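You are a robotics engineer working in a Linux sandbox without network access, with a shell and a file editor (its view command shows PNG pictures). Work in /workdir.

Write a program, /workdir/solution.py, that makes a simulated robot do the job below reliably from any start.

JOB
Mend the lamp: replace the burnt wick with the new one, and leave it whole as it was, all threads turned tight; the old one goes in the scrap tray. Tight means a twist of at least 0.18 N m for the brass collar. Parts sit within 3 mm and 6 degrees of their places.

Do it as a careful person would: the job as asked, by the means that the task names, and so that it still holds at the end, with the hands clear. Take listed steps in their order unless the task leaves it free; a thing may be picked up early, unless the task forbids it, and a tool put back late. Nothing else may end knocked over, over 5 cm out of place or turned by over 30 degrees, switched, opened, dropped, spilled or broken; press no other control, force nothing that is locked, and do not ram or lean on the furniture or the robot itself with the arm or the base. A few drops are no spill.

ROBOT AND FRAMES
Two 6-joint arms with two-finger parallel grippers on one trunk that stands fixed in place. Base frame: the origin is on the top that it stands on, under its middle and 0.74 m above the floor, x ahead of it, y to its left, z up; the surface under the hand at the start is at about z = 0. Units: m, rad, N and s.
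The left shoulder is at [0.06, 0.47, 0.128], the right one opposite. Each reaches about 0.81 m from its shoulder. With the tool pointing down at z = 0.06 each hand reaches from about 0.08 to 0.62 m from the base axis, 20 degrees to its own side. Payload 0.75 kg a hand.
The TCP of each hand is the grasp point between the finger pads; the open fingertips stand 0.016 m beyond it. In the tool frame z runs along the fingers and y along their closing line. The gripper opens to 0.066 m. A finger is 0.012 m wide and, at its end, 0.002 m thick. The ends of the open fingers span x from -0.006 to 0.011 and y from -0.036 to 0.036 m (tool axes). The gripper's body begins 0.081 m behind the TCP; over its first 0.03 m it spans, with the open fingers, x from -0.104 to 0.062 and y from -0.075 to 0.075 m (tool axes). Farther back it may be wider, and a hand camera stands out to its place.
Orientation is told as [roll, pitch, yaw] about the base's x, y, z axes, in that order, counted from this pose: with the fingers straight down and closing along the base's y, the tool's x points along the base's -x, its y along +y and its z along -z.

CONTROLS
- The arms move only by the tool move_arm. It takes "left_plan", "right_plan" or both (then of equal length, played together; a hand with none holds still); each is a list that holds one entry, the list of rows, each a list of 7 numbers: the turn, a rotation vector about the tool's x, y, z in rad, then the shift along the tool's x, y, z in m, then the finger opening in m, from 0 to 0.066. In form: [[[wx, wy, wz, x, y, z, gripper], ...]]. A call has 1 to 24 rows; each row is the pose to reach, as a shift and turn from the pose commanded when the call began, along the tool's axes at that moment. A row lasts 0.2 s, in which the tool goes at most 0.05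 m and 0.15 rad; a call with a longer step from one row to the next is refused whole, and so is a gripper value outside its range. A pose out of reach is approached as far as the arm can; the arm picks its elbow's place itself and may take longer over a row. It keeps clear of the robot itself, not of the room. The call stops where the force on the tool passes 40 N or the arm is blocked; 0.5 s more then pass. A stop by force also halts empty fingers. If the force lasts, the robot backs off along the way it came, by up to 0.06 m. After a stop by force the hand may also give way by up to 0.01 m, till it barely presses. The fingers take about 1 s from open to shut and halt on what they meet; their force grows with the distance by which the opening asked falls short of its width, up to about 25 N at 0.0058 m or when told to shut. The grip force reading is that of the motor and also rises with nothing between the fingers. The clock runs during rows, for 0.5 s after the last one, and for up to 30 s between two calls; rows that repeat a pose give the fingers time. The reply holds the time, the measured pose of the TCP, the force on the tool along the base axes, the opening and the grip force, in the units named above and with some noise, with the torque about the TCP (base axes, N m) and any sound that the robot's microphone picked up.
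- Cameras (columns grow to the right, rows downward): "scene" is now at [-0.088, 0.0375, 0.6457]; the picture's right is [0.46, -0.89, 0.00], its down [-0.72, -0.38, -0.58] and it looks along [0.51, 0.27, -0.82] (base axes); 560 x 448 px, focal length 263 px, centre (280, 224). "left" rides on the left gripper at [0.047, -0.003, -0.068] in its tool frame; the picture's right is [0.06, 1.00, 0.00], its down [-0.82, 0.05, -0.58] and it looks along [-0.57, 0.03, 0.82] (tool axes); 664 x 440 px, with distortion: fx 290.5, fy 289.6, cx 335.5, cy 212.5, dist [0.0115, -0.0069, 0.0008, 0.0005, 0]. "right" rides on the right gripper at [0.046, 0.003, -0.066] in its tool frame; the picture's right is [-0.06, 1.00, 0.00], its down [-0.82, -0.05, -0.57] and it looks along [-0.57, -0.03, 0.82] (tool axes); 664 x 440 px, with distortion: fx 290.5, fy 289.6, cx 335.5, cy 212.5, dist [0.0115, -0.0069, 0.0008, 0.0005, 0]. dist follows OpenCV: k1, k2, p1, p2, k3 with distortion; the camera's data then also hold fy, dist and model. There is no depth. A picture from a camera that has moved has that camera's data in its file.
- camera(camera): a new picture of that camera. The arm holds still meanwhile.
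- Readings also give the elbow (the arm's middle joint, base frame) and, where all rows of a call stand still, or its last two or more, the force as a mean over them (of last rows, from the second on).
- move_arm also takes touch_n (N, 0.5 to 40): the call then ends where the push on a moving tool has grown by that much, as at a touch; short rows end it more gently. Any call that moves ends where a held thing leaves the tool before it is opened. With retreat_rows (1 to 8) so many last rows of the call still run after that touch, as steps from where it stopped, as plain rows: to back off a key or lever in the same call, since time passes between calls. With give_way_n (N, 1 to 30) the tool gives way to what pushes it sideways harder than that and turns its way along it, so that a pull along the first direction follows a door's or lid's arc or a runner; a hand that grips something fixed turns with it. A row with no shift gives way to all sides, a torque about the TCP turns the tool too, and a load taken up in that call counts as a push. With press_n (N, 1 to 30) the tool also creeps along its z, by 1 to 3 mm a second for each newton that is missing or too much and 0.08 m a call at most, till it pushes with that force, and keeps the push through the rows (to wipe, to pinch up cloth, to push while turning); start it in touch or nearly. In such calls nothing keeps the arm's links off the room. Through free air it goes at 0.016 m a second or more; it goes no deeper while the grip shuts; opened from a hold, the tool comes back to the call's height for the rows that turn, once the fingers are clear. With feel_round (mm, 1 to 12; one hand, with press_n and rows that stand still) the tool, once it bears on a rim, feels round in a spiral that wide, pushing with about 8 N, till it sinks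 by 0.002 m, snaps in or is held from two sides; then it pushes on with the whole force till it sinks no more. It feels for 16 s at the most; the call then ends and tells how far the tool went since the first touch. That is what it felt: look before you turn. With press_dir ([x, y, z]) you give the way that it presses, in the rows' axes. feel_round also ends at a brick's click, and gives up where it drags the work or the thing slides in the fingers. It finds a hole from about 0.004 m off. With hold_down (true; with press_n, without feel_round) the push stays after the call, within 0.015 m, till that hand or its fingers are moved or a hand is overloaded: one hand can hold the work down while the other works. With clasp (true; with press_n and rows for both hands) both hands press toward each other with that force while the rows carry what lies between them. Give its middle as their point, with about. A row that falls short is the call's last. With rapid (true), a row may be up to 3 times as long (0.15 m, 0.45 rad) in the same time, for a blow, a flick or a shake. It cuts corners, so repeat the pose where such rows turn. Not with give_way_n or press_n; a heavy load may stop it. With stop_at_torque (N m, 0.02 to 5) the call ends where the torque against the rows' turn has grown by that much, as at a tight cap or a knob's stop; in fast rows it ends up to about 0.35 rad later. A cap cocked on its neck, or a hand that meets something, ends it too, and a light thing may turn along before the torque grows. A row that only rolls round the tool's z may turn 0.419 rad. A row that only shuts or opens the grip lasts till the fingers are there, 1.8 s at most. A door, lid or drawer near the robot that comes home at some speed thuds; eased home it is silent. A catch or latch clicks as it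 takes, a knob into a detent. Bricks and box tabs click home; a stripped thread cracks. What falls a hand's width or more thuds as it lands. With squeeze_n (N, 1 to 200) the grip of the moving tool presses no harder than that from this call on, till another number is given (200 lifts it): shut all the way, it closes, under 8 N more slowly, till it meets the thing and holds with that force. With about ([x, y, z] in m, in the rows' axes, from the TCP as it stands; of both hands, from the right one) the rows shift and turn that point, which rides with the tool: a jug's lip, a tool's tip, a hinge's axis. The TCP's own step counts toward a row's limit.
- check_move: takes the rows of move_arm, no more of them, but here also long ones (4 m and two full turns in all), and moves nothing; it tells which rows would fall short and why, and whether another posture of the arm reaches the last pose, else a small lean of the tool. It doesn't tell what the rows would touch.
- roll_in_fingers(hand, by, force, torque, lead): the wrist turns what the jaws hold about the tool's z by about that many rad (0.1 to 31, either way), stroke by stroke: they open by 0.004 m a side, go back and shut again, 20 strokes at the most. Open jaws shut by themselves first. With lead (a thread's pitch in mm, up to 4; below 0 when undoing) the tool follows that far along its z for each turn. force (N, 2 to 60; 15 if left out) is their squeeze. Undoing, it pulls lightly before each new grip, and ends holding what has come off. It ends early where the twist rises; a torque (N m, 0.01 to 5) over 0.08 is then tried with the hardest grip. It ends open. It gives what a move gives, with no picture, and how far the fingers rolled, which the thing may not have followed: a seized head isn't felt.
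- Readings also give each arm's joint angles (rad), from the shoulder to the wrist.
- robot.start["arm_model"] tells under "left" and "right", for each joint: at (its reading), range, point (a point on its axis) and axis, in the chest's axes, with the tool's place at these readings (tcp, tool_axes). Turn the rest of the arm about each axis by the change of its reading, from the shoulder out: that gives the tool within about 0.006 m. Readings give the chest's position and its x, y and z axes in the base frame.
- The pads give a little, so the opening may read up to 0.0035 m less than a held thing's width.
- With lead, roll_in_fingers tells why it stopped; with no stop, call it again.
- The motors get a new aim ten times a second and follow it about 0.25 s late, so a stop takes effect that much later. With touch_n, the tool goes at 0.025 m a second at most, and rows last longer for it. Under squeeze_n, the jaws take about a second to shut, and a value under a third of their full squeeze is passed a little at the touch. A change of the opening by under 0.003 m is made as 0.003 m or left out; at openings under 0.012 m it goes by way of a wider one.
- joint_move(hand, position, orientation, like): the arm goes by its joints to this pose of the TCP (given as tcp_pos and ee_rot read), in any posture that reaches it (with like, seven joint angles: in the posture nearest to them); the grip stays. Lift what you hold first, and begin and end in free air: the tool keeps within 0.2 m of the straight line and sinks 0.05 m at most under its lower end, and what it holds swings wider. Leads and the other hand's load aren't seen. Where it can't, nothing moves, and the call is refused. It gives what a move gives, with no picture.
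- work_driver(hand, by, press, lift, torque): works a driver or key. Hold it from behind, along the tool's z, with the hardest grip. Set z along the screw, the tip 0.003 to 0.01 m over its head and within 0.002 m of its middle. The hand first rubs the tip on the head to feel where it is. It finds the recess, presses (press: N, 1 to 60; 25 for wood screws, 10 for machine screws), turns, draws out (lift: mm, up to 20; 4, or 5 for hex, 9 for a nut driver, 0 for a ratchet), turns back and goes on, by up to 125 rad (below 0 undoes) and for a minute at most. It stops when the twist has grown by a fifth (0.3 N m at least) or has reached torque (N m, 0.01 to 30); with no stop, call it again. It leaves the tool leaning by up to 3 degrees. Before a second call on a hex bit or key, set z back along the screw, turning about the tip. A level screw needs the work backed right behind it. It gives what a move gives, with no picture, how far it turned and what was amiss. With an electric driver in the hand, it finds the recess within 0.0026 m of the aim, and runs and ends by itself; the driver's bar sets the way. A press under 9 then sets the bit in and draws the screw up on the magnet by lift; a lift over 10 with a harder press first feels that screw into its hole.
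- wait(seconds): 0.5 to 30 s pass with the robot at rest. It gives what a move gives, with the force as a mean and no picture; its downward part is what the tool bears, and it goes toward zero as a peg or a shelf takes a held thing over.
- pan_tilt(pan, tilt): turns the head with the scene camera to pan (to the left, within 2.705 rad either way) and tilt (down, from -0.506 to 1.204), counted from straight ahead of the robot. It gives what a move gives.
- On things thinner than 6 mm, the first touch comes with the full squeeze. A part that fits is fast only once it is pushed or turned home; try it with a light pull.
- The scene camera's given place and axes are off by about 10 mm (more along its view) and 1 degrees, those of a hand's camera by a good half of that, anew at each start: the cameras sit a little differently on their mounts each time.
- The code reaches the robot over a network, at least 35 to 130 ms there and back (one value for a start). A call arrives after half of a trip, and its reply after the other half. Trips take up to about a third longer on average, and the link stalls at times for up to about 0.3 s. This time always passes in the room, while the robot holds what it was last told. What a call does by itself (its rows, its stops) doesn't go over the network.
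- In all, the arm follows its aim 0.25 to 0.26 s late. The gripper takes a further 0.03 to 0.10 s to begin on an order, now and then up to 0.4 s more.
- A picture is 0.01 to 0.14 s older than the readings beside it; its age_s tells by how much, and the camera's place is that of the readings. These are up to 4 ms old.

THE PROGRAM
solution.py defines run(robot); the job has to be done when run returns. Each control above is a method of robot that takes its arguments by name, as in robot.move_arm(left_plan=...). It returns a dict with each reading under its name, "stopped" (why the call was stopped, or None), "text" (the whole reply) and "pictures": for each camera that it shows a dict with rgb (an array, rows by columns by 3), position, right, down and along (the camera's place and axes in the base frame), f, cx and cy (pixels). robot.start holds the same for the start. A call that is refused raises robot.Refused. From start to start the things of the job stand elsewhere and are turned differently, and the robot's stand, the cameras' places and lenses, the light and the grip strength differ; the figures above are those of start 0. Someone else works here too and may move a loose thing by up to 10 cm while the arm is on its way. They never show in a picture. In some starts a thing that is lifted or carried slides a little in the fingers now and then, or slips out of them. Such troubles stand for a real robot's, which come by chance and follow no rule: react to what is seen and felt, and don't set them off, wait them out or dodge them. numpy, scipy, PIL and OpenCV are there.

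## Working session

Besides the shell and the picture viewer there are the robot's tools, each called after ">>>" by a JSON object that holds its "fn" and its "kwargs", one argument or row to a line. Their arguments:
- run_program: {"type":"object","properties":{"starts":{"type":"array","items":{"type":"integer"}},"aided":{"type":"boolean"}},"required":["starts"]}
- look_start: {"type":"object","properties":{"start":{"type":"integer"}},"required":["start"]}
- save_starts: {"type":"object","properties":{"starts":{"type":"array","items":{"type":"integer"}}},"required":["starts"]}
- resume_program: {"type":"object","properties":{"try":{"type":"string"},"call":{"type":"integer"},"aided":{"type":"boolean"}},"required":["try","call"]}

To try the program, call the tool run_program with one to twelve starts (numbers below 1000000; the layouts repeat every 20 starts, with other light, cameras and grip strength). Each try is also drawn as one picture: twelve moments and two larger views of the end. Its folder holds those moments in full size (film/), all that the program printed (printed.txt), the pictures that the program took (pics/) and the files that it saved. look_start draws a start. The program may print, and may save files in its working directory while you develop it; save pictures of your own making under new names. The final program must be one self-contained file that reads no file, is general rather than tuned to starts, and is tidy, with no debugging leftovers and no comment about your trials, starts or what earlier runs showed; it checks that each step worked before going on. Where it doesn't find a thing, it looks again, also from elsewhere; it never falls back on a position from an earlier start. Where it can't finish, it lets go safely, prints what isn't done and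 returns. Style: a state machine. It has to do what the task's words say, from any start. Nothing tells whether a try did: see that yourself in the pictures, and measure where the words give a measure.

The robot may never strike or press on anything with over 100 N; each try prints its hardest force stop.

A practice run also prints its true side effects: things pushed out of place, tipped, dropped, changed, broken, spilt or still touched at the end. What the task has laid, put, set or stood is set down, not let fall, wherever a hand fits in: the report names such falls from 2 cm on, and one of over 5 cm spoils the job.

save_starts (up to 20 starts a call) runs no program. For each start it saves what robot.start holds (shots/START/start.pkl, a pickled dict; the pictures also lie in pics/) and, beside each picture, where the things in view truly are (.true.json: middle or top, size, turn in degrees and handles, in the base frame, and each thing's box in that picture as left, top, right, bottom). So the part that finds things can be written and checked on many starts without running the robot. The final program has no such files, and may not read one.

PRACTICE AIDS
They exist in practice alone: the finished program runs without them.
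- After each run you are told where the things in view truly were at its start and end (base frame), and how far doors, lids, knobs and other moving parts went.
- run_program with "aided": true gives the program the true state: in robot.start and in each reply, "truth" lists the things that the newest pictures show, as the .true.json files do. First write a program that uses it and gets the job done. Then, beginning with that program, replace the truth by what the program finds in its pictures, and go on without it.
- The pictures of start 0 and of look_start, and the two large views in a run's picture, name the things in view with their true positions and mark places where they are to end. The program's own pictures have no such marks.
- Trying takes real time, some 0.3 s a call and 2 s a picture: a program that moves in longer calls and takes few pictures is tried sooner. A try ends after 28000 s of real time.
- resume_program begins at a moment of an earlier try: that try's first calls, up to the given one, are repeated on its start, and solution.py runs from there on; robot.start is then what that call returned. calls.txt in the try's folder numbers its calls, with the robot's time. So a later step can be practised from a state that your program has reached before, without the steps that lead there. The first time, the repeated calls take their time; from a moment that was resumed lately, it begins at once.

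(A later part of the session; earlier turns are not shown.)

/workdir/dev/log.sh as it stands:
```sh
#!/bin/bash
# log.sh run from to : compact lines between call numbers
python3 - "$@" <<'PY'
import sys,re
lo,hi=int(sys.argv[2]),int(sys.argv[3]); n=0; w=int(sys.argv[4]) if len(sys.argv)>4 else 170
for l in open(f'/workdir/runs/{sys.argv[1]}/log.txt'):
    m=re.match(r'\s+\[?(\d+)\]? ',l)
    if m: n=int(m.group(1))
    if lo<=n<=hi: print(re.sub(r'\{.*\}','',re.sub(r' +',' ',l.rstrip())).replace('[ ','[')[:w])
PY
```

```bash
cd /workdir && dev/sum.sh 031; dev/log.sh 031_start40 155 210
```

```text
== 031_start39
survey0 lift_off3 park15 lift_off29 park39 unscrew54 park113 lift_off128 scrap139 pick_up156 pass_on170 pick_up184 fit203 pick_up237 fit247 tighten278 put_back322 pick_up339 fit350 pick_up373 fit383 finish407
== 031_start40
survey0 lift_off1 park13 lift_off27 park40 unscrew56 park116 lift_off130 scrap140 pick_up160 fit174 [TROUBLE 175 the new wick slipped out of the fingers] retreat175 seek175 pick_up180 park198 [TROUBLE 198 there is no way to set the new wick down] retreat198 park199 [TROUBLE 199 there is no way to set the new wick down] retreat199 park200 [TROUBLE 200 there is no way to set the new wick down] retreat200 park200 [TROUBLE 200 there is no way to set the new wick down] retreat200 park200 [TROUBLE 200 there is no way to set the new wick down] give_up200 [Trouble: there is no way to set the new wick down] [Trouble: there is no way to set the new wick down] [Not done: the new wick has not been fitted; the brass collar has not been fitted; the flame cone has not been fitted; the glass chimney has not been fitted; the collar has not been tightened]
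   slide 197 grasp.shut NEW 52 -> 32 tilt 99
== 031_start41
survey0 lift_off2 park14 lift_off29 park41 unscrew57 park119 lift_off135 scrap146 pick_up163 pass_on178 pick_up196 fit211 pick_up245 fit255 tighten284 put_back327 pick_up344 fit355 pick_up384 fit399 finish425
== 031_start42
survey0 lift_off1 park13 lift_off28 park38 unscrew53 park107 lift_off122 scrap133 pick_up150 fit164 pick_up196 fit206 tighten234 put_back285 pick_up297 fit310 pick_up333 fit343 finish367
== 031_start43
survey0 lift_off1 park15 lift_off30 park43 [TROUBLE 44 the flame cone slipped out of the fingers] retreat44 seek44 lift_off46 park55 unscrew71 park126 lift_off142 scrap155 pick_up175 pass_on187 pick_up206 fit219 pick_up253 fit263 tighten293 put_back341 pick_up360 fit371 pick_up401 fit413 finish440
   slide 125 unscrew.draw_out COL 22 -> 41 tilt 2
   slide 190 set_down.travel NEW 52 -> 66 tilt 1
   slide 219 pick_up NEW 54 -> 76 tilt 0
== 031_start44
survey0 lift_off2 park19 lift_off33 park44 unscrew59 park113 lift_off127 scrap140 pick_up159 pass_on175 pick_up192 fit204 pick_up230 fit240 tighten266 put_back317 pick_up320 fit330 pick_up356 fit368 finish394
== 031_start45
survey0 lift_off2 park15 lift_off30 park42 unscrew57 park110 lift_off124 scrap136 pick_up151 pass_on164 pick_up182 fit196 pick_up223 fit233 tighten258 put_back308 pick_up311 fit322 pick_up349 fit359 finish383
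== 031_start46
survey0 lift_off2 park15 lift_off30 park41 unscrew56 park120 lift_off134 scrap149 pick_up168 pass_on182 pick_up199 fit211 pick_up241 [TROUBLE 258 the left arm stopped: stopped in row 1 (left hand): the force on the tool passed its limit at 46 N (the readings are from after the stop); the commanded pose is now the measured one] retreat258 seek259 pick_up264 [TROUBLE 269 the left arm stopped: stopped in row 1 (left hand): the force on the tool passed its limit at 48 N (the readings are from after the stop); the commanded pose is now the measured one] retreat269 seek270 pick_up275 [TROUBLE 280 the left arm stopped: stopped in row 1 (left hand): the force on the tool passed its limit at 44 N (the readings are from after the stop); the commanded pose is now the measured one] retreat280 seek281 pick_up286 [TROUBLE 292 the left arm stopped: stopped in row 1 (left hand): the force on the tool passed its limit at 49 N (the readings are from after the stop); the commanded pose is now the measured one] retreat292 seek293 pick_up298 [TROUBLE 302 the left arm stopped: stopped in row 2 (left hand): the force on the tool passed its limit at 40 N (the readings are from after the stop); the commanded pose is now the measured one] retreat302 seek303 pick_up308 [TROUBLE 313 the left arm stopped: stopped in row 1 (left hand): the force on the tool passed its limit at 40 N (the readings are from after the stop); the commanded pose is now the measured one] retreat313 seek314 pick_up319 [TROUBLE 324 the left arm stopped: stopped in row 1 (left hand): the force on the tool passed its limit at 42 N (the readings are from after the stop); the commanded pose is now the measured one] retreat324 seek325 pick_up330 fit343 [TROUBLE 344 the brass collar slipped out of the fingers] retreat344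 seek344 pick_up351 fit362 tighten396 put_back445 pick_up457 fit471 pick_up506 fit520 finish547
== 031_start47
survey0 lift_off1 park13 lift_off28 park38 unscrew54 park106 lift_off121 scrap134 pick_up153 fit167 pick_up200 fit210 tighten234 put_back279 pick_up282 fit293 pick_up325 fit335 finish358
== 031_start48
survey0 lift_off3 park15 lift_off30 park44 unscrew60 park124 lift_off138 scrap154 pick_up173 pass_on187 pick_up203 fit215 pick_up246 fit256 tighten281 put_back328 pick_up347 fit358 pick_up386 fit396 finish426
   slide 396 pick_up CHIM 111 -> 129 tilt 1
== 031_start49
survey0 lift_off1 park15 lift_off30 park40 unscrew56 park112 lift_off127 scrap140 pick_up157 pass_on177 pick_up193 fit206 pick_up233 fit243 tighten267 put_back313 pick_up331 fit345 pick_up372 fit386 finish411
== 031_start50
survey0 lift_off1 park13 lift_off27 park38 unscrew53 park114 lift_off129 scrap145 pick_up163 pass_on177 pick_up192 fit205 pick_up241 fit253 tighten289 put_back341 pick_up359 fit370 pick_up400 fit415 finish441
 155 l set_down.lower n=1 p=[260.1 453.9 55.4] ax=[2.0 -0.4] s=-0.00 gap=13.6 b=1.4 tz=-0.02 | OLD(258, 458) z4 y-39 t1
 156 l set_down.lower n=1 p=[261.4 453.9 54.9] ax=[2.5 -0.4] s=-0.00 gap=13.4 b=8.9 tz=0.03 | OLD(259, 458) z4 y-42 t1
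 157 l let_go.relax n=1 p=[261.1 453.5 54.9] ax=[2.5 -0.4] s=0.01 gap=13.4 b=-6.0 tz=0.03 | OLD(259, 458) z4 y-42 t0
 158 l let_go.open n=1 p=[260.6 453.4 54.6] ax=[2.4 -0.4] s=0.01 gap=40.3 b=-4.4 tz=-0.01 | OLD(258, 457) z4 y-43 t0
 159 l set_down.let_go n=6 p=[261.4 452.9 107.0] ax=[2.4 -0.6] s=-0.00 gap=40.3 b=-9.3 tz=-0.03
 [160] OLD_WICK m=0.72 s=0.72 n=139 at=[256.9 453.1 3.9] d=[-2.2 -1.4 0.5] tilt=[-0.1 0.0]
STATE pick_up call 160
 161 l reach_for.travel n=3 p=[259.7 452.1 164.4] ax=[2.5 -0.7] s=0.01 gap=65.9 b=-8.3 tz=-0.01
 162 l reach_for.travel n=24 p=[307.7 46.4 165.6] ax=[0.0 0.2] s=-1.12 gap=65.9 b=-0.7 tz=0.00
 163 l reach_for.travel n=1 p=[308.2 18.9 165.8] ax=[0.1 0.1] s=-1.19 gap=65.9 b=-1.8 tz=0.02
 164 l reach_for.travel n=3 p=[313.2 18.2 121.6] ax=[-0.1 0.1] s=-1.20 gap=65.9 b=-1.7 tz=0.02
 [165] NEW_WICK m=0.58 s=0.68 n=129 at=[284.8 0.2 -4.2] d=[-28.6 -21.4 -4.2] tilt=[-0.4 -0.6]
 166 l reach_for.travel n=14 p=[284.9 0.8 95.2] ax=[0.1 -0.1] s=-0.00 gap=65.9 b=-0.8 tz=-0.04
 [167] NEW_WICK m=0.69 s=0.70 n=146 at=[286.3 5.1 1.1] d=[3.7 2.2 2.9] tilt=[0.5 -1.2]
 168 l reach_for.settle n=1 p=[288.7 1.9 89.3] ax=[-0.2 0.2] s=-0.02 gap=40.0 b=-1.1 tz=0.01
 [169] NEW_WICK m=0.66 s=0.67 n=151 at=[286.7 3.7 0.6] d=[-0.5 0.9 0.3] tilt=[0.6 -1.0]
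 170 l grasp.reach_for n=6 p=[288.4 1.2 53.3] ax=[-0.1 0.2] s=-0.01 gap=40.0 b=-0.4 tz=0.01
 [171] NEW_WICK m=0.63 s=0.63 n=229 at=[287.1 3.4 1.3] d=[-0.3 0.9 0.8] tilt=[0.2 -0.3]
 172 l shut.relax n=1 p=[288.4 0.9 52.6] ax=[-0.1 0.3] s=-0.01 gap=40.0 b=-6.1 tz=-0.01
 173 l grasp.shut n=1 p=[288.8 -0.0 52.5] ax=[-0.0 0.0] s=-0.01 gap=13.4 b=-2.6 tz=-0.03  | NEW(295, 7) z0 y-172 t0
 174 l pick_up n=4 p=[289.5 -0.5 74.5] ax=[-0.0 0.0] s=-0.02 gap=13.4 b=-8.5 tz=0.00 | NEW(296, 6) z22 y-172 t0
STATE fit call 174
 175 l fit.travel n=7 p=[288.8 1.3 169.9] ax=[0.1 -0.2] s=-0.01 gap=0.0 b=-1.3 tz=0.03 stopped in row 6 (left hand): the held thing left the tool; | NEW(365, 65) z-15 y10
TROUBLE 175 the new wick slipped out of the fingers
STATE retreat call 175
STATE seek call 175
 176 l recognise.travel n=5 p=[281.9 14.7 257.1] ax=[0.4 -0.8] s=-0.01 gap=65.9 b=-1.4 tz=-0.06
 [177] NEW_WICK_ m=0.77 s=0.77 n=73 at=[333.0 40.9 20.4] d=[0.1 0.1 -0.6] tilt=[43.0 34.7]
 [177] NEW_WICK_ m=0.48 s=0.48 n=98 at=[377.1 76.9 5.9] d=[-0.2 0.2 0.0] tilt=[-43.0 -34.5]
 [177] NEW_WICK_ m=0.45 s=0.45 n=66 at=[345.9 54.4 -0.5] d=[0.2 -0.0 -0.0] tilt=[-2.1 -0.3]
 [177] NEW_WICK_ m=0.24 s=0.24 n=46 at=[407.5 133.1 1.6] d=[3.2 -3.0 1.2] tilt=[0.1 0.4]
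 178 l recognise.travel n=8 p=[349.7 73.7 116.5] ax=[0.2 -0.0] s=-0.01 gap=65.9 b=-2.4 tz=-0.02
 179 l recognise.travel n=1 p=[349.7 73.2 121.2] ax=[0.1 0.0] s=-0.01 gap=65.9 b=-3.5 tz=0.01
 [180] NEW_WICK_ m=0.74 s=0.74 n=138 at=[332.7 39.9 22.8] d=[-0.0 0.0 -0.1] tilt=[42.8 34.8]
 [180] NEW_WICK_ m=0.39 s=0.39 n=136 at=[375.1 78.4 21.1] d=[0.1 -0.2 -0.3] tilt=[-38.0 -40.3]
 [180] NEW_WICK_ m=0.27 s=0.27 n=131 at=[315.3 10.5 21.7] d=[-0.5 0.1 -1.1] tilt=[41.3 36.7]
 [180] NEW_WICK_ m=0.28 s=0.28 n=135 at=[369.1 72.8 1.8] d=[-0.2 0.3 0.4] tilt=[2.3 0.4]
STATE pick_up call 180
 181 l reach_for.travel n=1 p=[349.9 73.3 131.1] ax=[-0.0 0.2] s=-0.01 gap=65.9 b=-8.2 tz=0.00
 182 l reach_for.travel n=24 p=[342.9 49.0 135.6] ax=[2.8 2.1] s=1.67 gap=65.9 b=-1.5 tz=-0.02
 183 l reach_for.travel n=5 p=[341.5 48.8 95.5] ax=[16.9 14.0] s=1.85 gap=65.9 b=-1.9 tz=0.00
 184 l reach_for.travel n=1 p=[343.4 48.2 91.8] ax=[17.5 13.8] s=1.85 gap=65.9 b=-0.9 tz=0.10
 [185] NEW_WICK_ m=0.62 s=0.63 n=130 at=[333.2 41.5 24.2] d=[0.6 1.6 1.4] tilt=[42.8 34.6]
 186 l reach_for.settle n=2 p=[355.0 58.8 69.8] ax=[17.4 14.1] s=1.86 gap=39.8 b=-0.9 tz=0.06
 187 l reach_for.settle n=1 p=[352.0 57.0 68.3] ax=[17.4 14.2] s=1.86 gap=39.8 b=-0.6 tz=-0.08
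 [188] NEW_WICK_ m=0.61 s=0.61 n=149 at=[333.2 41.6 25.2] d=[-0.0 0.2 1.0] tilt=[42.7 34.6]
 189 l grasp.reach_for n=7 p=[369.1 69.0 23.0] ax=[17.3 14.1] s=1.88 gap=39.8 b=-0.7 tz=0.11
 [190] NEW_WICK_ m=0.66 s=0.66 n=179 at=[332.6 41.2 27.1] d=[-0.6 -0.4 1.9] tilt=[42.2 34.5]
 191 l reach_for.settle n=1 p=[368.4 70.2 19.6] ax=[17.3 14.3] s=1.89 gap=39.8 b=-0.9 tz=0.03
 192 l reach_for.settle n=1 p=[367.2 71.6 19.5] ax=[17.4 14.3] s=1.89 gap=40.0 b=-1.8 tz=0.07
 193 l reach_for.settle n=1 p=[368.1 68.6 23.2] ax=[17.6 13.8] s=1.88 gap=39.8 b=-1.6 tz=-0.09
 194 l reach_for.settle n=1 p=[367.4 70.2 20.4] ax=[17.2 14.4] s=1.88 gap=39.8 b=-1.5 tz=-0.06
 [195] NEW_WICK_ m=0.60 s=0.60 n=180 at=[333.2 41.1 27.4] d=[0.6 -0.1 0.3] tilt=[42.4 34.3]
 196 l shut.relax n=1 p=[367.3 70.4 20.0] ax=[17.1 14.5] s=1.88 gap=39.8 b=-4.9 tz=0.00
 197 l grasp.shut n=1 p=[367.9 70.2 20.3] ax=[17.2 14.4] s=1.88 gap=13.4 b=-3.2 tz=0.08  | NEW(359, 61) z-12 y116 t99
 198 l pick_up n=4 p=[367.7 69.3 45.1] ax=[17.1 14.2] s=1.85 gap=13.4 b=-9.1 tz=-0.06 | NEW(359, 61) z13 y116 t99
STATE park call 198
TROUBLE 198 there is no way to set the new wick down
STATE retreat call 198
 199 l retreat.back_off n=3 p=[367.7 68.4 67.9] ax=[17.2 14.1] s=1.82 gap=13.4 b=-8.7 tz=-0.08 | NEW(359, 60) z36 y116 t99
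STATE park call 199
TROUBLE 199 there is no way to set the new wick down
STATE retreat call 199
 200 l retreat.back_off n=1 p=[368.0 67.9 68.6] ax=[17.3 13.8] s=1.83 gap=13.4 b=-1.7 tz=0.05 | NEW(360, 59) z36 y116 t99
STATE park call 200
TROUBLE 200 there is no way to set the new wick down
STATE retreat call 200
STATE park call 200
TROUBLE 200 there is no way to set the new wick down
STATE retreat call 200
STATE park call 200
TROUBLE 200 there is no way to set the new wick down
STATE give_up call 200
Trouble: there is no way to set the new wick down
Trouble: there is no way to set the new wick down
 201 l give_up.open n=1 p=[367.5 68.9 68.7] ax=[17.2 14.0] s=1.82 gap=65.9 b=-4.3 tz=0.06 | NEW(350, 52) z-14 y144 t74
 202 l stand_aside.travel n=3 p=[365.9 69.4 114.3] ax=[17.2 13.8] s=1.78 gap=65.9 b=-7.5 tz=-0.07
 203 l stand_aside.travel n=24 p=[248.2 436.8 267.2] ax=[0.5 -0.6] s=0.07 gap=65.9 b=-7.4 tz=0.00
 204 l stand_aside.travel n=5 p=[240.7 458.4 280.0] ax=[0.4 -0.4] s=-0.02 gap=65.9 b=-7.4 tz=0.02
 205 l stand_aside.travel n=1 p=[241.0 459.4 280.0] ax=[0.1 -0.1] s=-0.01 gap=65.9 b=-3.3 tz=-0.04
 206 r give_up.open n=1 p=[300.9 -469.8 324.4] ax=[-0.7 -0.2] s=-0.00 gap=65.9 b=-4.4 tz=0.01
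Not done: the new wick has not been fitted; the brass collar has not been fitted; the flame cone has not been fitted; the glass chimney has not been fitted; the collar ha
```

```bash
cd /workdir && dev/log.sh 031_start46 225 285 220
```

```text
 225 l fit.lower n=1 p=[288.2 56.4 151.6] ax=[0.1 0.8] s=-0.00 gap=13.6 b=-0.9 tz=0.02 | NEW(291, 59) z101 y70 t0
 226 l fit.lower n=1 p=[288.1 56.1 148.8] ax=[0.1 0.8] s=-0.00 gap=13.6 b=-0.4 tz=0.00 | NEW(291, 58) z98 y70 t0
 227 l fit.lower n=1 p=[288.4 56.1 146.0] ax=[0.1 0.7] s=-0.00 gap=13.6 b=-0.8 tz=-0.03 | NEW(291, 58) z95 y70 t0
 228 l fit.lower n=1 p=[288.5 55.9 143.1] ax=[0.1 0.8] s=-0.00 gap=13.6 b=-0.8 tz=0.00 | NEW(291, 58) z93 y70 t0
 229 l fit.lower n=1 p=[288.4 56.1 140.0] ax=[0.1 0.8] s=-0.00 gap=13.6 b=-0.9 tz=-0.02 | NEW(291, 58) z89 y70 t0
 230 l fit.lower n=1 p=[288.5 55.9 137.0] ax=[0.1 0.7] s=-0.00 gap=13.6 b=-1.7 tz=0.03 | NEW(291, 58) z86 y70 t0
 231 l fit.lower n=1 p=[288.2 56.1 134.3] ax=[0.1 0.7] s=-0.00 gap=13.6 b=-1.0 tz=-0.02 | NEW(291, 58) z84 y70 t0
 232 l fit.lower n=1 p=[288.4 55.9 131.7] ax=[0.1 0.8] s=-0.00 gap=13.6 b=-0.7 tz=-0.02 | NEW(291, 58) z81 y70 t0
 233 l fit.lower n=1 p=[288.4 55.8 128.8] ax=[-0.1 0.9] s=-0.00 gap=13.6 b=-0.8 tz=0.01 | NEW(291, 58) z78 y70 t0
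 234 l fit.lower n=1 p=[288.5 55.9 125.3] ax=[-0.1 0.9] s=-0.00 gap=13.6 b=-1.6 tz=-0.01 | NEW(291, 58) z75 y70 t0
 235 l fit.lower n=1 p=[288.5 55.9 125.2] ax=[-0.1 0.9] s=-0.00 gap=13.6 b=-3.4 tz=0.02 | NEW(291, 58) z74 y70 t0
 236 l fit.lower n=1 p=[288.7 56.0 122.8] ax=[-0.1 0.9] s=-0.00 gap=13.6 b=2.0 tz=-0.03 | NEW(291, 58) z72 y70 t0
 237 l fit.lower n=1 p=[288.7 56.0 122.8] ax=[-0.1 0.9] s=-0.00 gap=13.6 b=3.8 tz=-0.02
 238 l let_go.relax n=1 p=[288.7 56.1 123.3] ax=[0.1 0.7] s=-0.00 gap=13.6 b=-4.6 tz=-0.01
 239 l let_go.open n=1 p=[288.8 56.0 123.3] ax=[0.1 0.7] s=-0.00 gap=39.6 b=-3.7 tz=-0.02
 240 l fit.let_go n=6 p=[288.2 56.5 179.8] ax=[0.0 0.6] s=-0.00 gap=39.6 b=-6.6 tz=0.02
 [241] BASE m=0.82 s=0.82 n=216 at=[287.8 58.4 0.6] d=[-0.1 0.8 0.6] tilt=[0.0 -0.0]
 [241] NEW_WICK m=0.74 s=0.74 n=130 at=[288.2 58.1 71.9] d=[0.3 -0.3 -0.7] tilt=[-0.0 -0.1]
STATE pick_up call 241
 242 l reach_for.travel n=8 p=[139.6 217.4 168.5] ax=[-0.1 0.0] s=-0.01 gap=65.6 b=-2.2 tz=-0.01
 243 l reach_for.travel n=5 p=[139.7 219.7 80.9] ax=[0.2 0.3] s=0.01 gap=65.6 b=-0.7 tz=0.00 | COL(211, 189) z0 y-149 t0
 TRUE COL(218, 186) z0 y-149 t0
 [244] COLLAR m=0.14 s=0.28 n=340 at=[178.8 202.4 5.9] d=[38.8 -16.2 5.5] tilt=[-0.5 1.4]
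 [244] COLLAR m=0.63 s=0.66 n=301 at=[186.9 196.7 -0.1] d=[0.0 0.8 0.0] tilt=[0.2 0.2]
 [244] COLLAR m=0.22 s=0.23 n=71 at=[237.6 309.1 0.2] d=[-1.1 -0.2 0.5] tilt=[-0.0 0.6]
 245 l reach_for.travel n=2 p=[139.6 219.1 102.0] ax=[0.1 0.1] s=-0.00 gap=65.6 b=-8.7 tz=-0.05 | COL(232, 179) z0 y-149 t0
 246 l reach_for.travel n=21 p=[188.0 197.2 101.7] ax=[-0.1 -0.2] s=-2.01 gap=65.6 b=-2.3 tz=-0.01
 247 l reach_for.travel n=3 p=[187.0 194.6 58.1] ax=[0.1 -0.1] s=-2.00 gap=65.6 b=-1.0 tz=0.01
 [248] COLLAR m=0.05 s=0.05 n=519 at=[187.3 196.4 -0.8] d=[0.1 0.4 -0.8] tilt=[0.1 -0.0]
 [248] COLLAR m=0.61 s=0.73 n=323 at=[227.4 178.2 -0.1] d=[-2.3 -2.4 1.1] tilt=[-0.8 -0.4]
 [248] COLLAR m=0.21 s=0.22 n=60 at=[249.8 102.2 0.7] d=[0.8 0.0 0.7] tilt=[0.0 0.3]
 249 l reach_for.travel n=6 p=[187.2 194.9 166.2] ax=[0.1 -0.0] s=-2.00 gap=65.6 b=-7.4 tz=-0.01
 250 l reach_for.travel n=21 p=[227.6 178.3 166.2] ax=[-0.1 0.1] s=-0.01 gap=65.6 b=-1.0 tz=-0.03
 251 l reach_for.travel n=6 p=[225.5 171.7 62.7] ax=[0.7 -1.0] s=0.01 gap=65.6 b=8.2 tz=0.08 | CHIM(305, 191) z0 y-78 t3
 [252] COLLAR m=0.76 s=0.77 n=509 at=[228.7 178.1 0.3] d=[1.7 0.3 0.3] tilt=[0.4 -0.2]
 253 l reach_for.travel n=1 p=[226.4 175.6 62.6] ax=[0.4 -0.5] s=-0.01 gap=65.6 b=20.0 tz=0.11 | CHIM(306, 192) z-1 y-78 t4
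 [254] COLLAR m=0.75 s=0.76 n=504 at=[228.0 180.2 0.2] d=[-0.5 1.7 -0.1] tilt=[0.6 -0.4]
 255 l reach_for.travel n=1 p=[228.3 176.4 63.1] ax=[0.5 -0.6] s=-0.02 gap=65.2 b=22.2 tz=0.16 | CHIM(307, 193) z-1 y-78 t4
 TRUE CHIM(307, 193) z-1 y-78 t5
 [256] COLLAR m=0.76 s=0.76 n=504 at=[228.6 179.1 0.2] d=[0.4 -1.0 0.1] tilt=[0.4 -0.2]
 257 l reach_for.settle n=1 p=[231.7 171.8 62.9] ax=[1.4 -2.2] s=-0.03 gap=65.2 b=36.6 tz=0.23 | CHIM(308, 191) z-1 y-78 t5
 TEXT 258 ['stops so far: 1, the hardest at 46 N']
 258 l reach_for.settle n=1 p=[231.0 171.5 62.8] ax=[1.7 -2.0] s=-0.01 gap=65.6 b=0.3 tz=0.06 stopped in row 1 (left hand): the force on the tool passed i | CHIM(308, 191) z-1 y-78 t4
TROUBLE 258 the left arm stopped: stopped in row 1 (left hand): the force on the tool passed its limit at 46 N (the readings are from after the stop); the commanded pose is now the measured one
STATE retreat call 258
 TEXT 259 ['stops so far: 1, the hardest at 46 N']
 259 l retreat.back_off n=11 p=[233.2 172.6 169.3] ax=[1.8 -2.6] s=-0.03 gap=65.6 b=-8.2 tz=-0.02 | CHIM(303, 191) z0 y-78 t0
STATE seek call 259
 TEXT 260 ['stops so far: 1, the hardest at 46 N']
 260 l recognise.travel n=3 p=[221.5 190.7 272.1] ax=[0.0 -0.2] s=-0.02 gap=65.6 b=-7.4 tz=-0.01
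 TEXT 261 ['stops so far: 1, the hardest at 46 N']
 261 l recognise.travel n=1 p=[221.2 191.5 270.0] ax=[-0.3 0.2] s=-0.02 gap=65.6 b=-1.9 tz=-0.03
 [262] COLLAR_ m=0.79 s=0.79 n=217 at=[229.0 179.0 -4.8] d=[0.0 -0.3 -0.4] tilt=[-0.0 2.6]
 [262] COLLAR_ m=0.69 s=0.69 n=132 at=[228.9 179.1 35.5] d=[-0.9 -0.1 3.1] tilt=[-0.4 2.7]
 [262] COLLAR_ m=0.51 s=0.53 n=204 at=[238.2 168.1 9.4] d=[0.7 0.0 -5.0] tilt=[-31.1 41.8]
 [262] COLLAR_ m=0.43 s=0.44 n=190 at=[240.6 182.8 12.4] d=[-0.3 -0.6 -4.8] tilt=[-52.3 -9.4]
 TEXT 263 ['stops so far: 1, the hardest at 46 N']
 263 l recognise.travel n=6 p=[219.6 193.8 166.0] ax=[0.3 -0.0] s=-0.01 gap=65.6 b=-1.2 tz=-0.02
 [264] COLLAR_ m=0.77 s=0.77 n=297 at=[228.6 179.9 -1.0] d=[-0.0 -0.0 -0.1] tilt=[0.5 -0.5]
 [264] COLLAR_ m=0.62 s=0.65 n=184 at=[227.8 180.9 38.9] d=[-0.8 0.8 8.9] tilt=[1.6 -2.0]
 [264] COLLAR_ m=0.43 s=0.44 n=300 at=[233.4 164.5 11.1] d=[0.7 -0.5 -3.1] tilt=[-15.7 51.4]
 [264] COLLAR_ m=0.43 s=0.44 n=301 at=[243.4 177.2 14.2] d=[-0.2 -0.0 -1.2] tilt=[-51.6 11.1]
STATE pick_up call 264
 TEXT 265 ['stops so far: 1, the hardest at 46 N']
 265 l reach_for.travel n=3 p=[228.0 178.7 165.4] ax=[0.2 -0.2] s=-0.02 gap=65.6 b=-3.2 tz=0.00
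 TEXT 266 ['stops so far: 1, the hardest at 46 N']
 266 l reach_for.travel n=5 p=[229.3 179.0 76.7] ax=[-0.1 0.1] s=-0.03 gap=65.6 b=-0.9 tz=-0.03 | CHIM(308, 193) z-1 y-78 t5
 [267] COLLAR m=0.72 s=0.72 n=455 at=[228.7 179.4 -0.1] d=[-0.1 -0.3 0.8] tilt=[0.4 -0.2]
 TEXT 268 ['stops so far: 1, the hardest at 46 N']
 268 l reach_for.settle n=2 p=[230.1 169.8 62.7] ax=[1.5 -1.9] s=-0.01 gap=65.6 b=22.1 tz=0.22 | CHIM(308, 190) z-1 y-79 t4
 TEXT 269 ['stops so far: 2, the hardest at 48 N']
 269 l reach_for.settle n=1 p=[229.8 169.5 62.7] ax=[1.7 -2.0] s=-0.01 gap=65.6 b=-3.4 tz=0.01 stopped in row 1 (left hand): the force on the tool passed i | CHIM(307, 192) z0 y-78 t3
TROUBLE 269 the left arm stopped: stopped in row 1 (left hand): the force on the tool passed its limit at 48 N (the readings are from after the stop); the commanded pose is now the measured one
STATE retreat call 269
 TEXT 270 ['stops so far: 2, the hardest at 48 N']
 270 l retreat.back_off n=11 p=[231.1 167.6 170.5] ax=[2.0 -2.7] s=-0.01 gap=65.6 b=-7.5 tz=0.00 | CHIM(303, 191) z0 y-78 t0
STATE seek call 270
 TEXT 271 ['stops so far: 2, the hardest at 48 N']
 271 l recognise.travel n=3 p=[223.9 193.0 269.4] ax=[-0.2 -0.1] s=-0.02 gap=65.6 b=-7.5 tz=0.03
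 TEXT 272 ['stops so far: 2, the hardest at 48 N']
 272 l recognise.travel n=1 p=[220.2 191.6 272.0] ax=[0.3 -0.0] s=-0.02 gap=65.6 b=-3.7 tz=-0.03
 [273] COLLAR_ m=0.77 s=0.77 n=217 at=[229.4 178.5 -4.0] d=[0.1 -0.3 -0.4] tilt=[-0.6 2.9]
 [273] COLLAR_ m=0.68 s=0.68 n=131 at=[228.4 178.4 35.9] d=[-0.7 -0.1 1.9] tilt=[1.6 3.7]
 [273] COLLAR_ m=0.49 s=0.51 n=204 at=[241.9 171.7 12.0] d=[0.3 -0.3 -3.3] tilt=[-43.5 28.4]
 [273] COLLAR_ m=0.43 s=0.43 n=188 at=[227.8 166.9 13.1] d=[0.9 -0.3 0.3] tilt=[2.9 54.1]
 TEXT 274 ['stops so far: 2, the hardest at 48 N']
 274 l recognise.travel n=6 p=[220.7 194.3 165.0] ax=[0.1 0.2] s=-0.02 gap=65.6 b=-0.8 tz=0.00
 [275] COLLAR_ m=0.74 s=0.74 n=297 at=[228.8 179.6 -1.4] d=[0.1 -0.1 -0.5] tilt=[0.2 -0.4]
 [275] COLLAR_ m=0.61 s=0.65 n=187 at=[227.9 181.1 39.5] d=[-0.8 1.1 9.8] tilt=[0.8 -2.9]
 [275] COLLAR_ m=0.43 s=0.43 n=309 at=[239.2 166.3 9.6] d=[0.2 -0.3 -2.0] tilt=[-32.7 42.2]
 [275] COLLAR_ m=0.39 s=0.40 n=293 at=[243.2 182.6 12.5] d=[-0.6 0.2 -1.0] tilt=[-51.7 -9.4]
STATE pick_up call 275
 TEXT 276 ['stops so far: 2, the hardest at 48 N']
 276 l reach_for.travel n=3 p=[228.8 179.4 166.2] ax=[-0.0 0.1] s=-0.02 gap=65.6 b=-1.3 tz=-0.03
 TEXT 277 ['stops so far: 2, the hardest at 48 N']
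 277 l reach_for.travel n=5 p=[227.9 180.9 76.1] ax=[-0.1 -0.1] s=-0.02 gap=65.6 b=-1.0 tz=-0.05 | CHIM(309, 191) z-1 y-78 t5
 [278] COLLAR m=0.71 s=0.71 n=452 at=[228.4 179.3 -0.5] d=[-0.5 -0.1 0.8] tilt=[0.4 -0.2]
 TEXT 279 ['stops so far: 2, the hardest at 48 N']
 279 l reach_for.settle n=2 p=[231.4 169.4 63.1] ax=[1.8 -1.9] s=0.00 gap=65.6 b=20.3 tz=0.29 | CHIM(310, 188) z-2 y-78 t6
 TEXT 280 ['stops so far: 3, the hardest at 48 N']
 280 l reach_for.settle n=1 p=[231.9 170.5 63.3] ax=[1.9 -1.9] s=0.01 gap=65.6 b=-1.3 tz=0.06 stopped in row 1 (left hand): the force on the tool passed i
TROUBLE 280 the left arm stopped: stopped in row 1 (left hand): the force on the tool passed its limit at 44 N (the readings are from after the stop); the commanded pose is now the measured one
STATE retreat call 280
 TEXT 281 ['stops so far: 3, the hardest at 48 N']
 281 l retreat.back_off n=11 p=[232.0 170.6 170.3] ax=[2.0 -2.3] s=-0.01 gap=65.6 b=-8.2 tz=-0.03 | CHIM(304, 191) z0 y-78 t0
STATE seek call 281
 TEXT 282 ['stops so far: 3, the hardest at 48 N']
 282 l recognise.travel n=3 p=[224.7 190.8 270.5] ax=[-0.0 -0.4] s=-0.02 gap=65.6 b=-8.7 tz=0.02
 TEXT 283 ['stops so far: 3, the hardest at 48 N']
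 283 l recognise.travel n=1 p=[220.6 191.2 269.8] ax=[-0.2 0.2] s=-0.01 gap=65.6 b=-2.2 tz=-0.01
 [284] COLLAR_ m=0.79 s=0.79 n=217 at=[228.8 179.1 -4.3] d=[-0.0 -0.3 0.1] tilt=[0.2 2.9]
 [284] COLLAR_ m=0.70 s=0.70 n=127 at=[231.7 178.9 32.0] d=[0.3 -0.2 0.3] tilt=[-5.3 2.1]
 [284] COLLAR_ m=0.53 s=0.54 n=206 at=[237.7 167.6 8.3] d=[0.2 -0.6 -3.1] tilt=[-28.9 43.2]
 TEXT 285 ['stops so far: 3, the hardest at 48 N']
 285 l recognise.travel n=6 p=[221.0 193.0 164.1] ax=[0.1 0.2] s=-0.02 gap=65.6 b=-1.6 tz=-0.02
```

```bash
cd /workdir && ls runs/031_start40 | grep job | tr '\n' ' '; cat dev/t41.py; cat dev/ld.py; cat src/c_kin.py
```

```text
job000.pkl job001.pkl job013.pkl job027.pkl job040.pkl job056.pkl job116.pkl job130.pkl job140.pkl job160.pkl job174.pkl job175.pkl job180.pkl job198.pkl job199.pkl job200.pkl exec(open('ld.py').read())
import builtins,sys,time
P_=builtins.print
np.set_printoptions(precision=0)
rng=np.random.default_rng(int(sys.argv[1]))
for trial in range(int(sys.argv[2])):
    job=job_at('025_start16/job377.pkl')
    part=[GLASS,CAP,FRESH,RING][trial%4]
    job.loose={BURNT:job.loose[BURNT]}
    job.fitted=[]
    # others parked
    for p in (GLASS,CAP,RING):
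        if p is not part and rng.random()<0.7:
            job.loose[p]=Pose(p=job.free_places(p,[job.left])[0])
    while True:
        rests=[r for r in part.rests() if r.axis[2]<0.9]
        rest=rests[rng.integers(len(rests))].shifted(np.array([rng.uniform(0.05,0.38),rng.uniform(-0.1,0.5),0]))
        if job.clearance(rest(part.shape.hull))>0.002: break
    job.loose[part]=rest
    out=f'{part.name[:12]:12s} at {part.middle(rest)[:2]*1000} yaw {np.degrees(np.arctan2(rest.axis[1],rest.axis[0])):4.0f} tilt {np.degrees(angle(rest.axis,UP)):3.0f}:'
    t=time.time()
    for cycle in range(5):
        pose=job.loose[part]
        if erect(pose): break
        nearer=job.left.radius(pose.p)<job.right.radius(pose.p)
        hand=job.left if nearer or job.within_reach(job.left,pose.p) else job.right
        try:
            spin,lean=job.best_grasp(hand,part,pose)
            tool=job.grasp_pose(hand,part,pose,spin,lean)
            room=job.clearance(tool(gripper_points(part.opening)),part,max(EDGE, pose(part.shape.hull)[:, 0].max()))
            if hand.mount is None: hand.mount=job.left.mount
            hand.load=hand.mount@(tool.inv@pose); hand.part=part; del job.loose[part]
            place,sp,tilt=job.best_placing(hand,job.free_places(part,[hand] if hand is job.left else job.hands))
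            tl=job.placing(hand,place,sp,tilt); new=tl@hand.held
            out+=f' | {hand.side[0]} s{spin:.1f} l{lean:.1f} r{room*1000:.0f} sl{np.degrees(hand.slant):.0f} -> {place[:2]*1000} s{sp:.1f} t{np.degrees(tilt):.0f} r{job.clearance(tl(gripper_points(part.opening)))*1000:.0f}'
            job.loose[part]=standing(new,part.hold) if tilt<=part.slack+0.1 else new
            hand.part=None
        except Trouble as e:
            out+=' TROUBLE '+str(e); break
    P_(out,f'[{time.time()-t:.0f}s]',flush=True)
import sys,re
s=open('/workdir/solution.py').read()
exec(s)
def job_at(path): return restore(None,'/workdir/runs/'+path)
from b_shapes import *


# -------------------------------------------------------------------- arms

TOOL_DOWN = np.diag([-1.0, 1.0, -1.0])


def tool_pose(reply, side):
    return Pose(Rotation.from_euler("xyz", reply[side + "_ee_rot"]).as_matrix() @ TOOL_DOWN, reply[side + "_tcp_pos"])


def twist(start, end):
    """The shift and turn, in base axes, that take one pose to another."""
    return np.r_[end.p - start.p, turn_of(end.R @ start.R.T)]


def twisted(pose, by):
    return Pose(turn(by[3:]) @ pose.R, pose.p + by[:3])


class Chain:
    """The joints of one arm."""

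    def __init__(self, start, side):
        model = start["arm_model"][side]
        chest = Pose(np.array(start["chest axes"], float).T, start["chest position"])
        self.used = [i for i, axis in enumerate(model["axis"]) if np.any(axis)]
        self.rest = np.array(model["at"])[self.used]
        self.limits = np.array(model["range"])[self.used]
        self.points = chest(np.array(model["point"])[self.used])
        self.axes = unit(np.array(model["axis"])[self.used]) @ chest.R.T
        u, _, v = np.linalg.svd(np.array(model["tool_axes"]).T)
        self.tool = chest @ Pose(u @ v, model["tcp"])
        self.shoulder = self.points[1]

    def forward(self, angles):
        """The tool's pose, its Jacobian and the joints' places."""
        carried, points, axes = Pose(), [], []
        for point, axis, by in zip(self.points, self.axes, angles - self.rest):
            points.append(carried(point))
            axes.append(carried.R @ axis)
            carried = carried.turned(turn(axes[-1] * by), points[-1])
        tool = carried @ self.tool
        return tool, np.r_[np.cross(axes, tool.p - np.array(points)).T, np.array(axes).T], np.array(points)

    def solve(self, goal, angles, within=0.0):
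        """Joint angles near the given ones that reach the goal, or come within so much of it, or None."""
        for _ in range(60):
            tool, J, _ = self.forward(angles)
            miss = twist(tool, goal)
            if np.abs(miss).max() < 1e-5:
                return angles
            step = np.linalg.solve(J.T @ J + 1e-5 * np.eye(len(angles)), J.T @ miss)
            angles = np.clip(angles + step * min(1, 0.3 / np.abs(step).max()), *self.limits.T)
        return angles if np.abs(miss).max() < within else None
```

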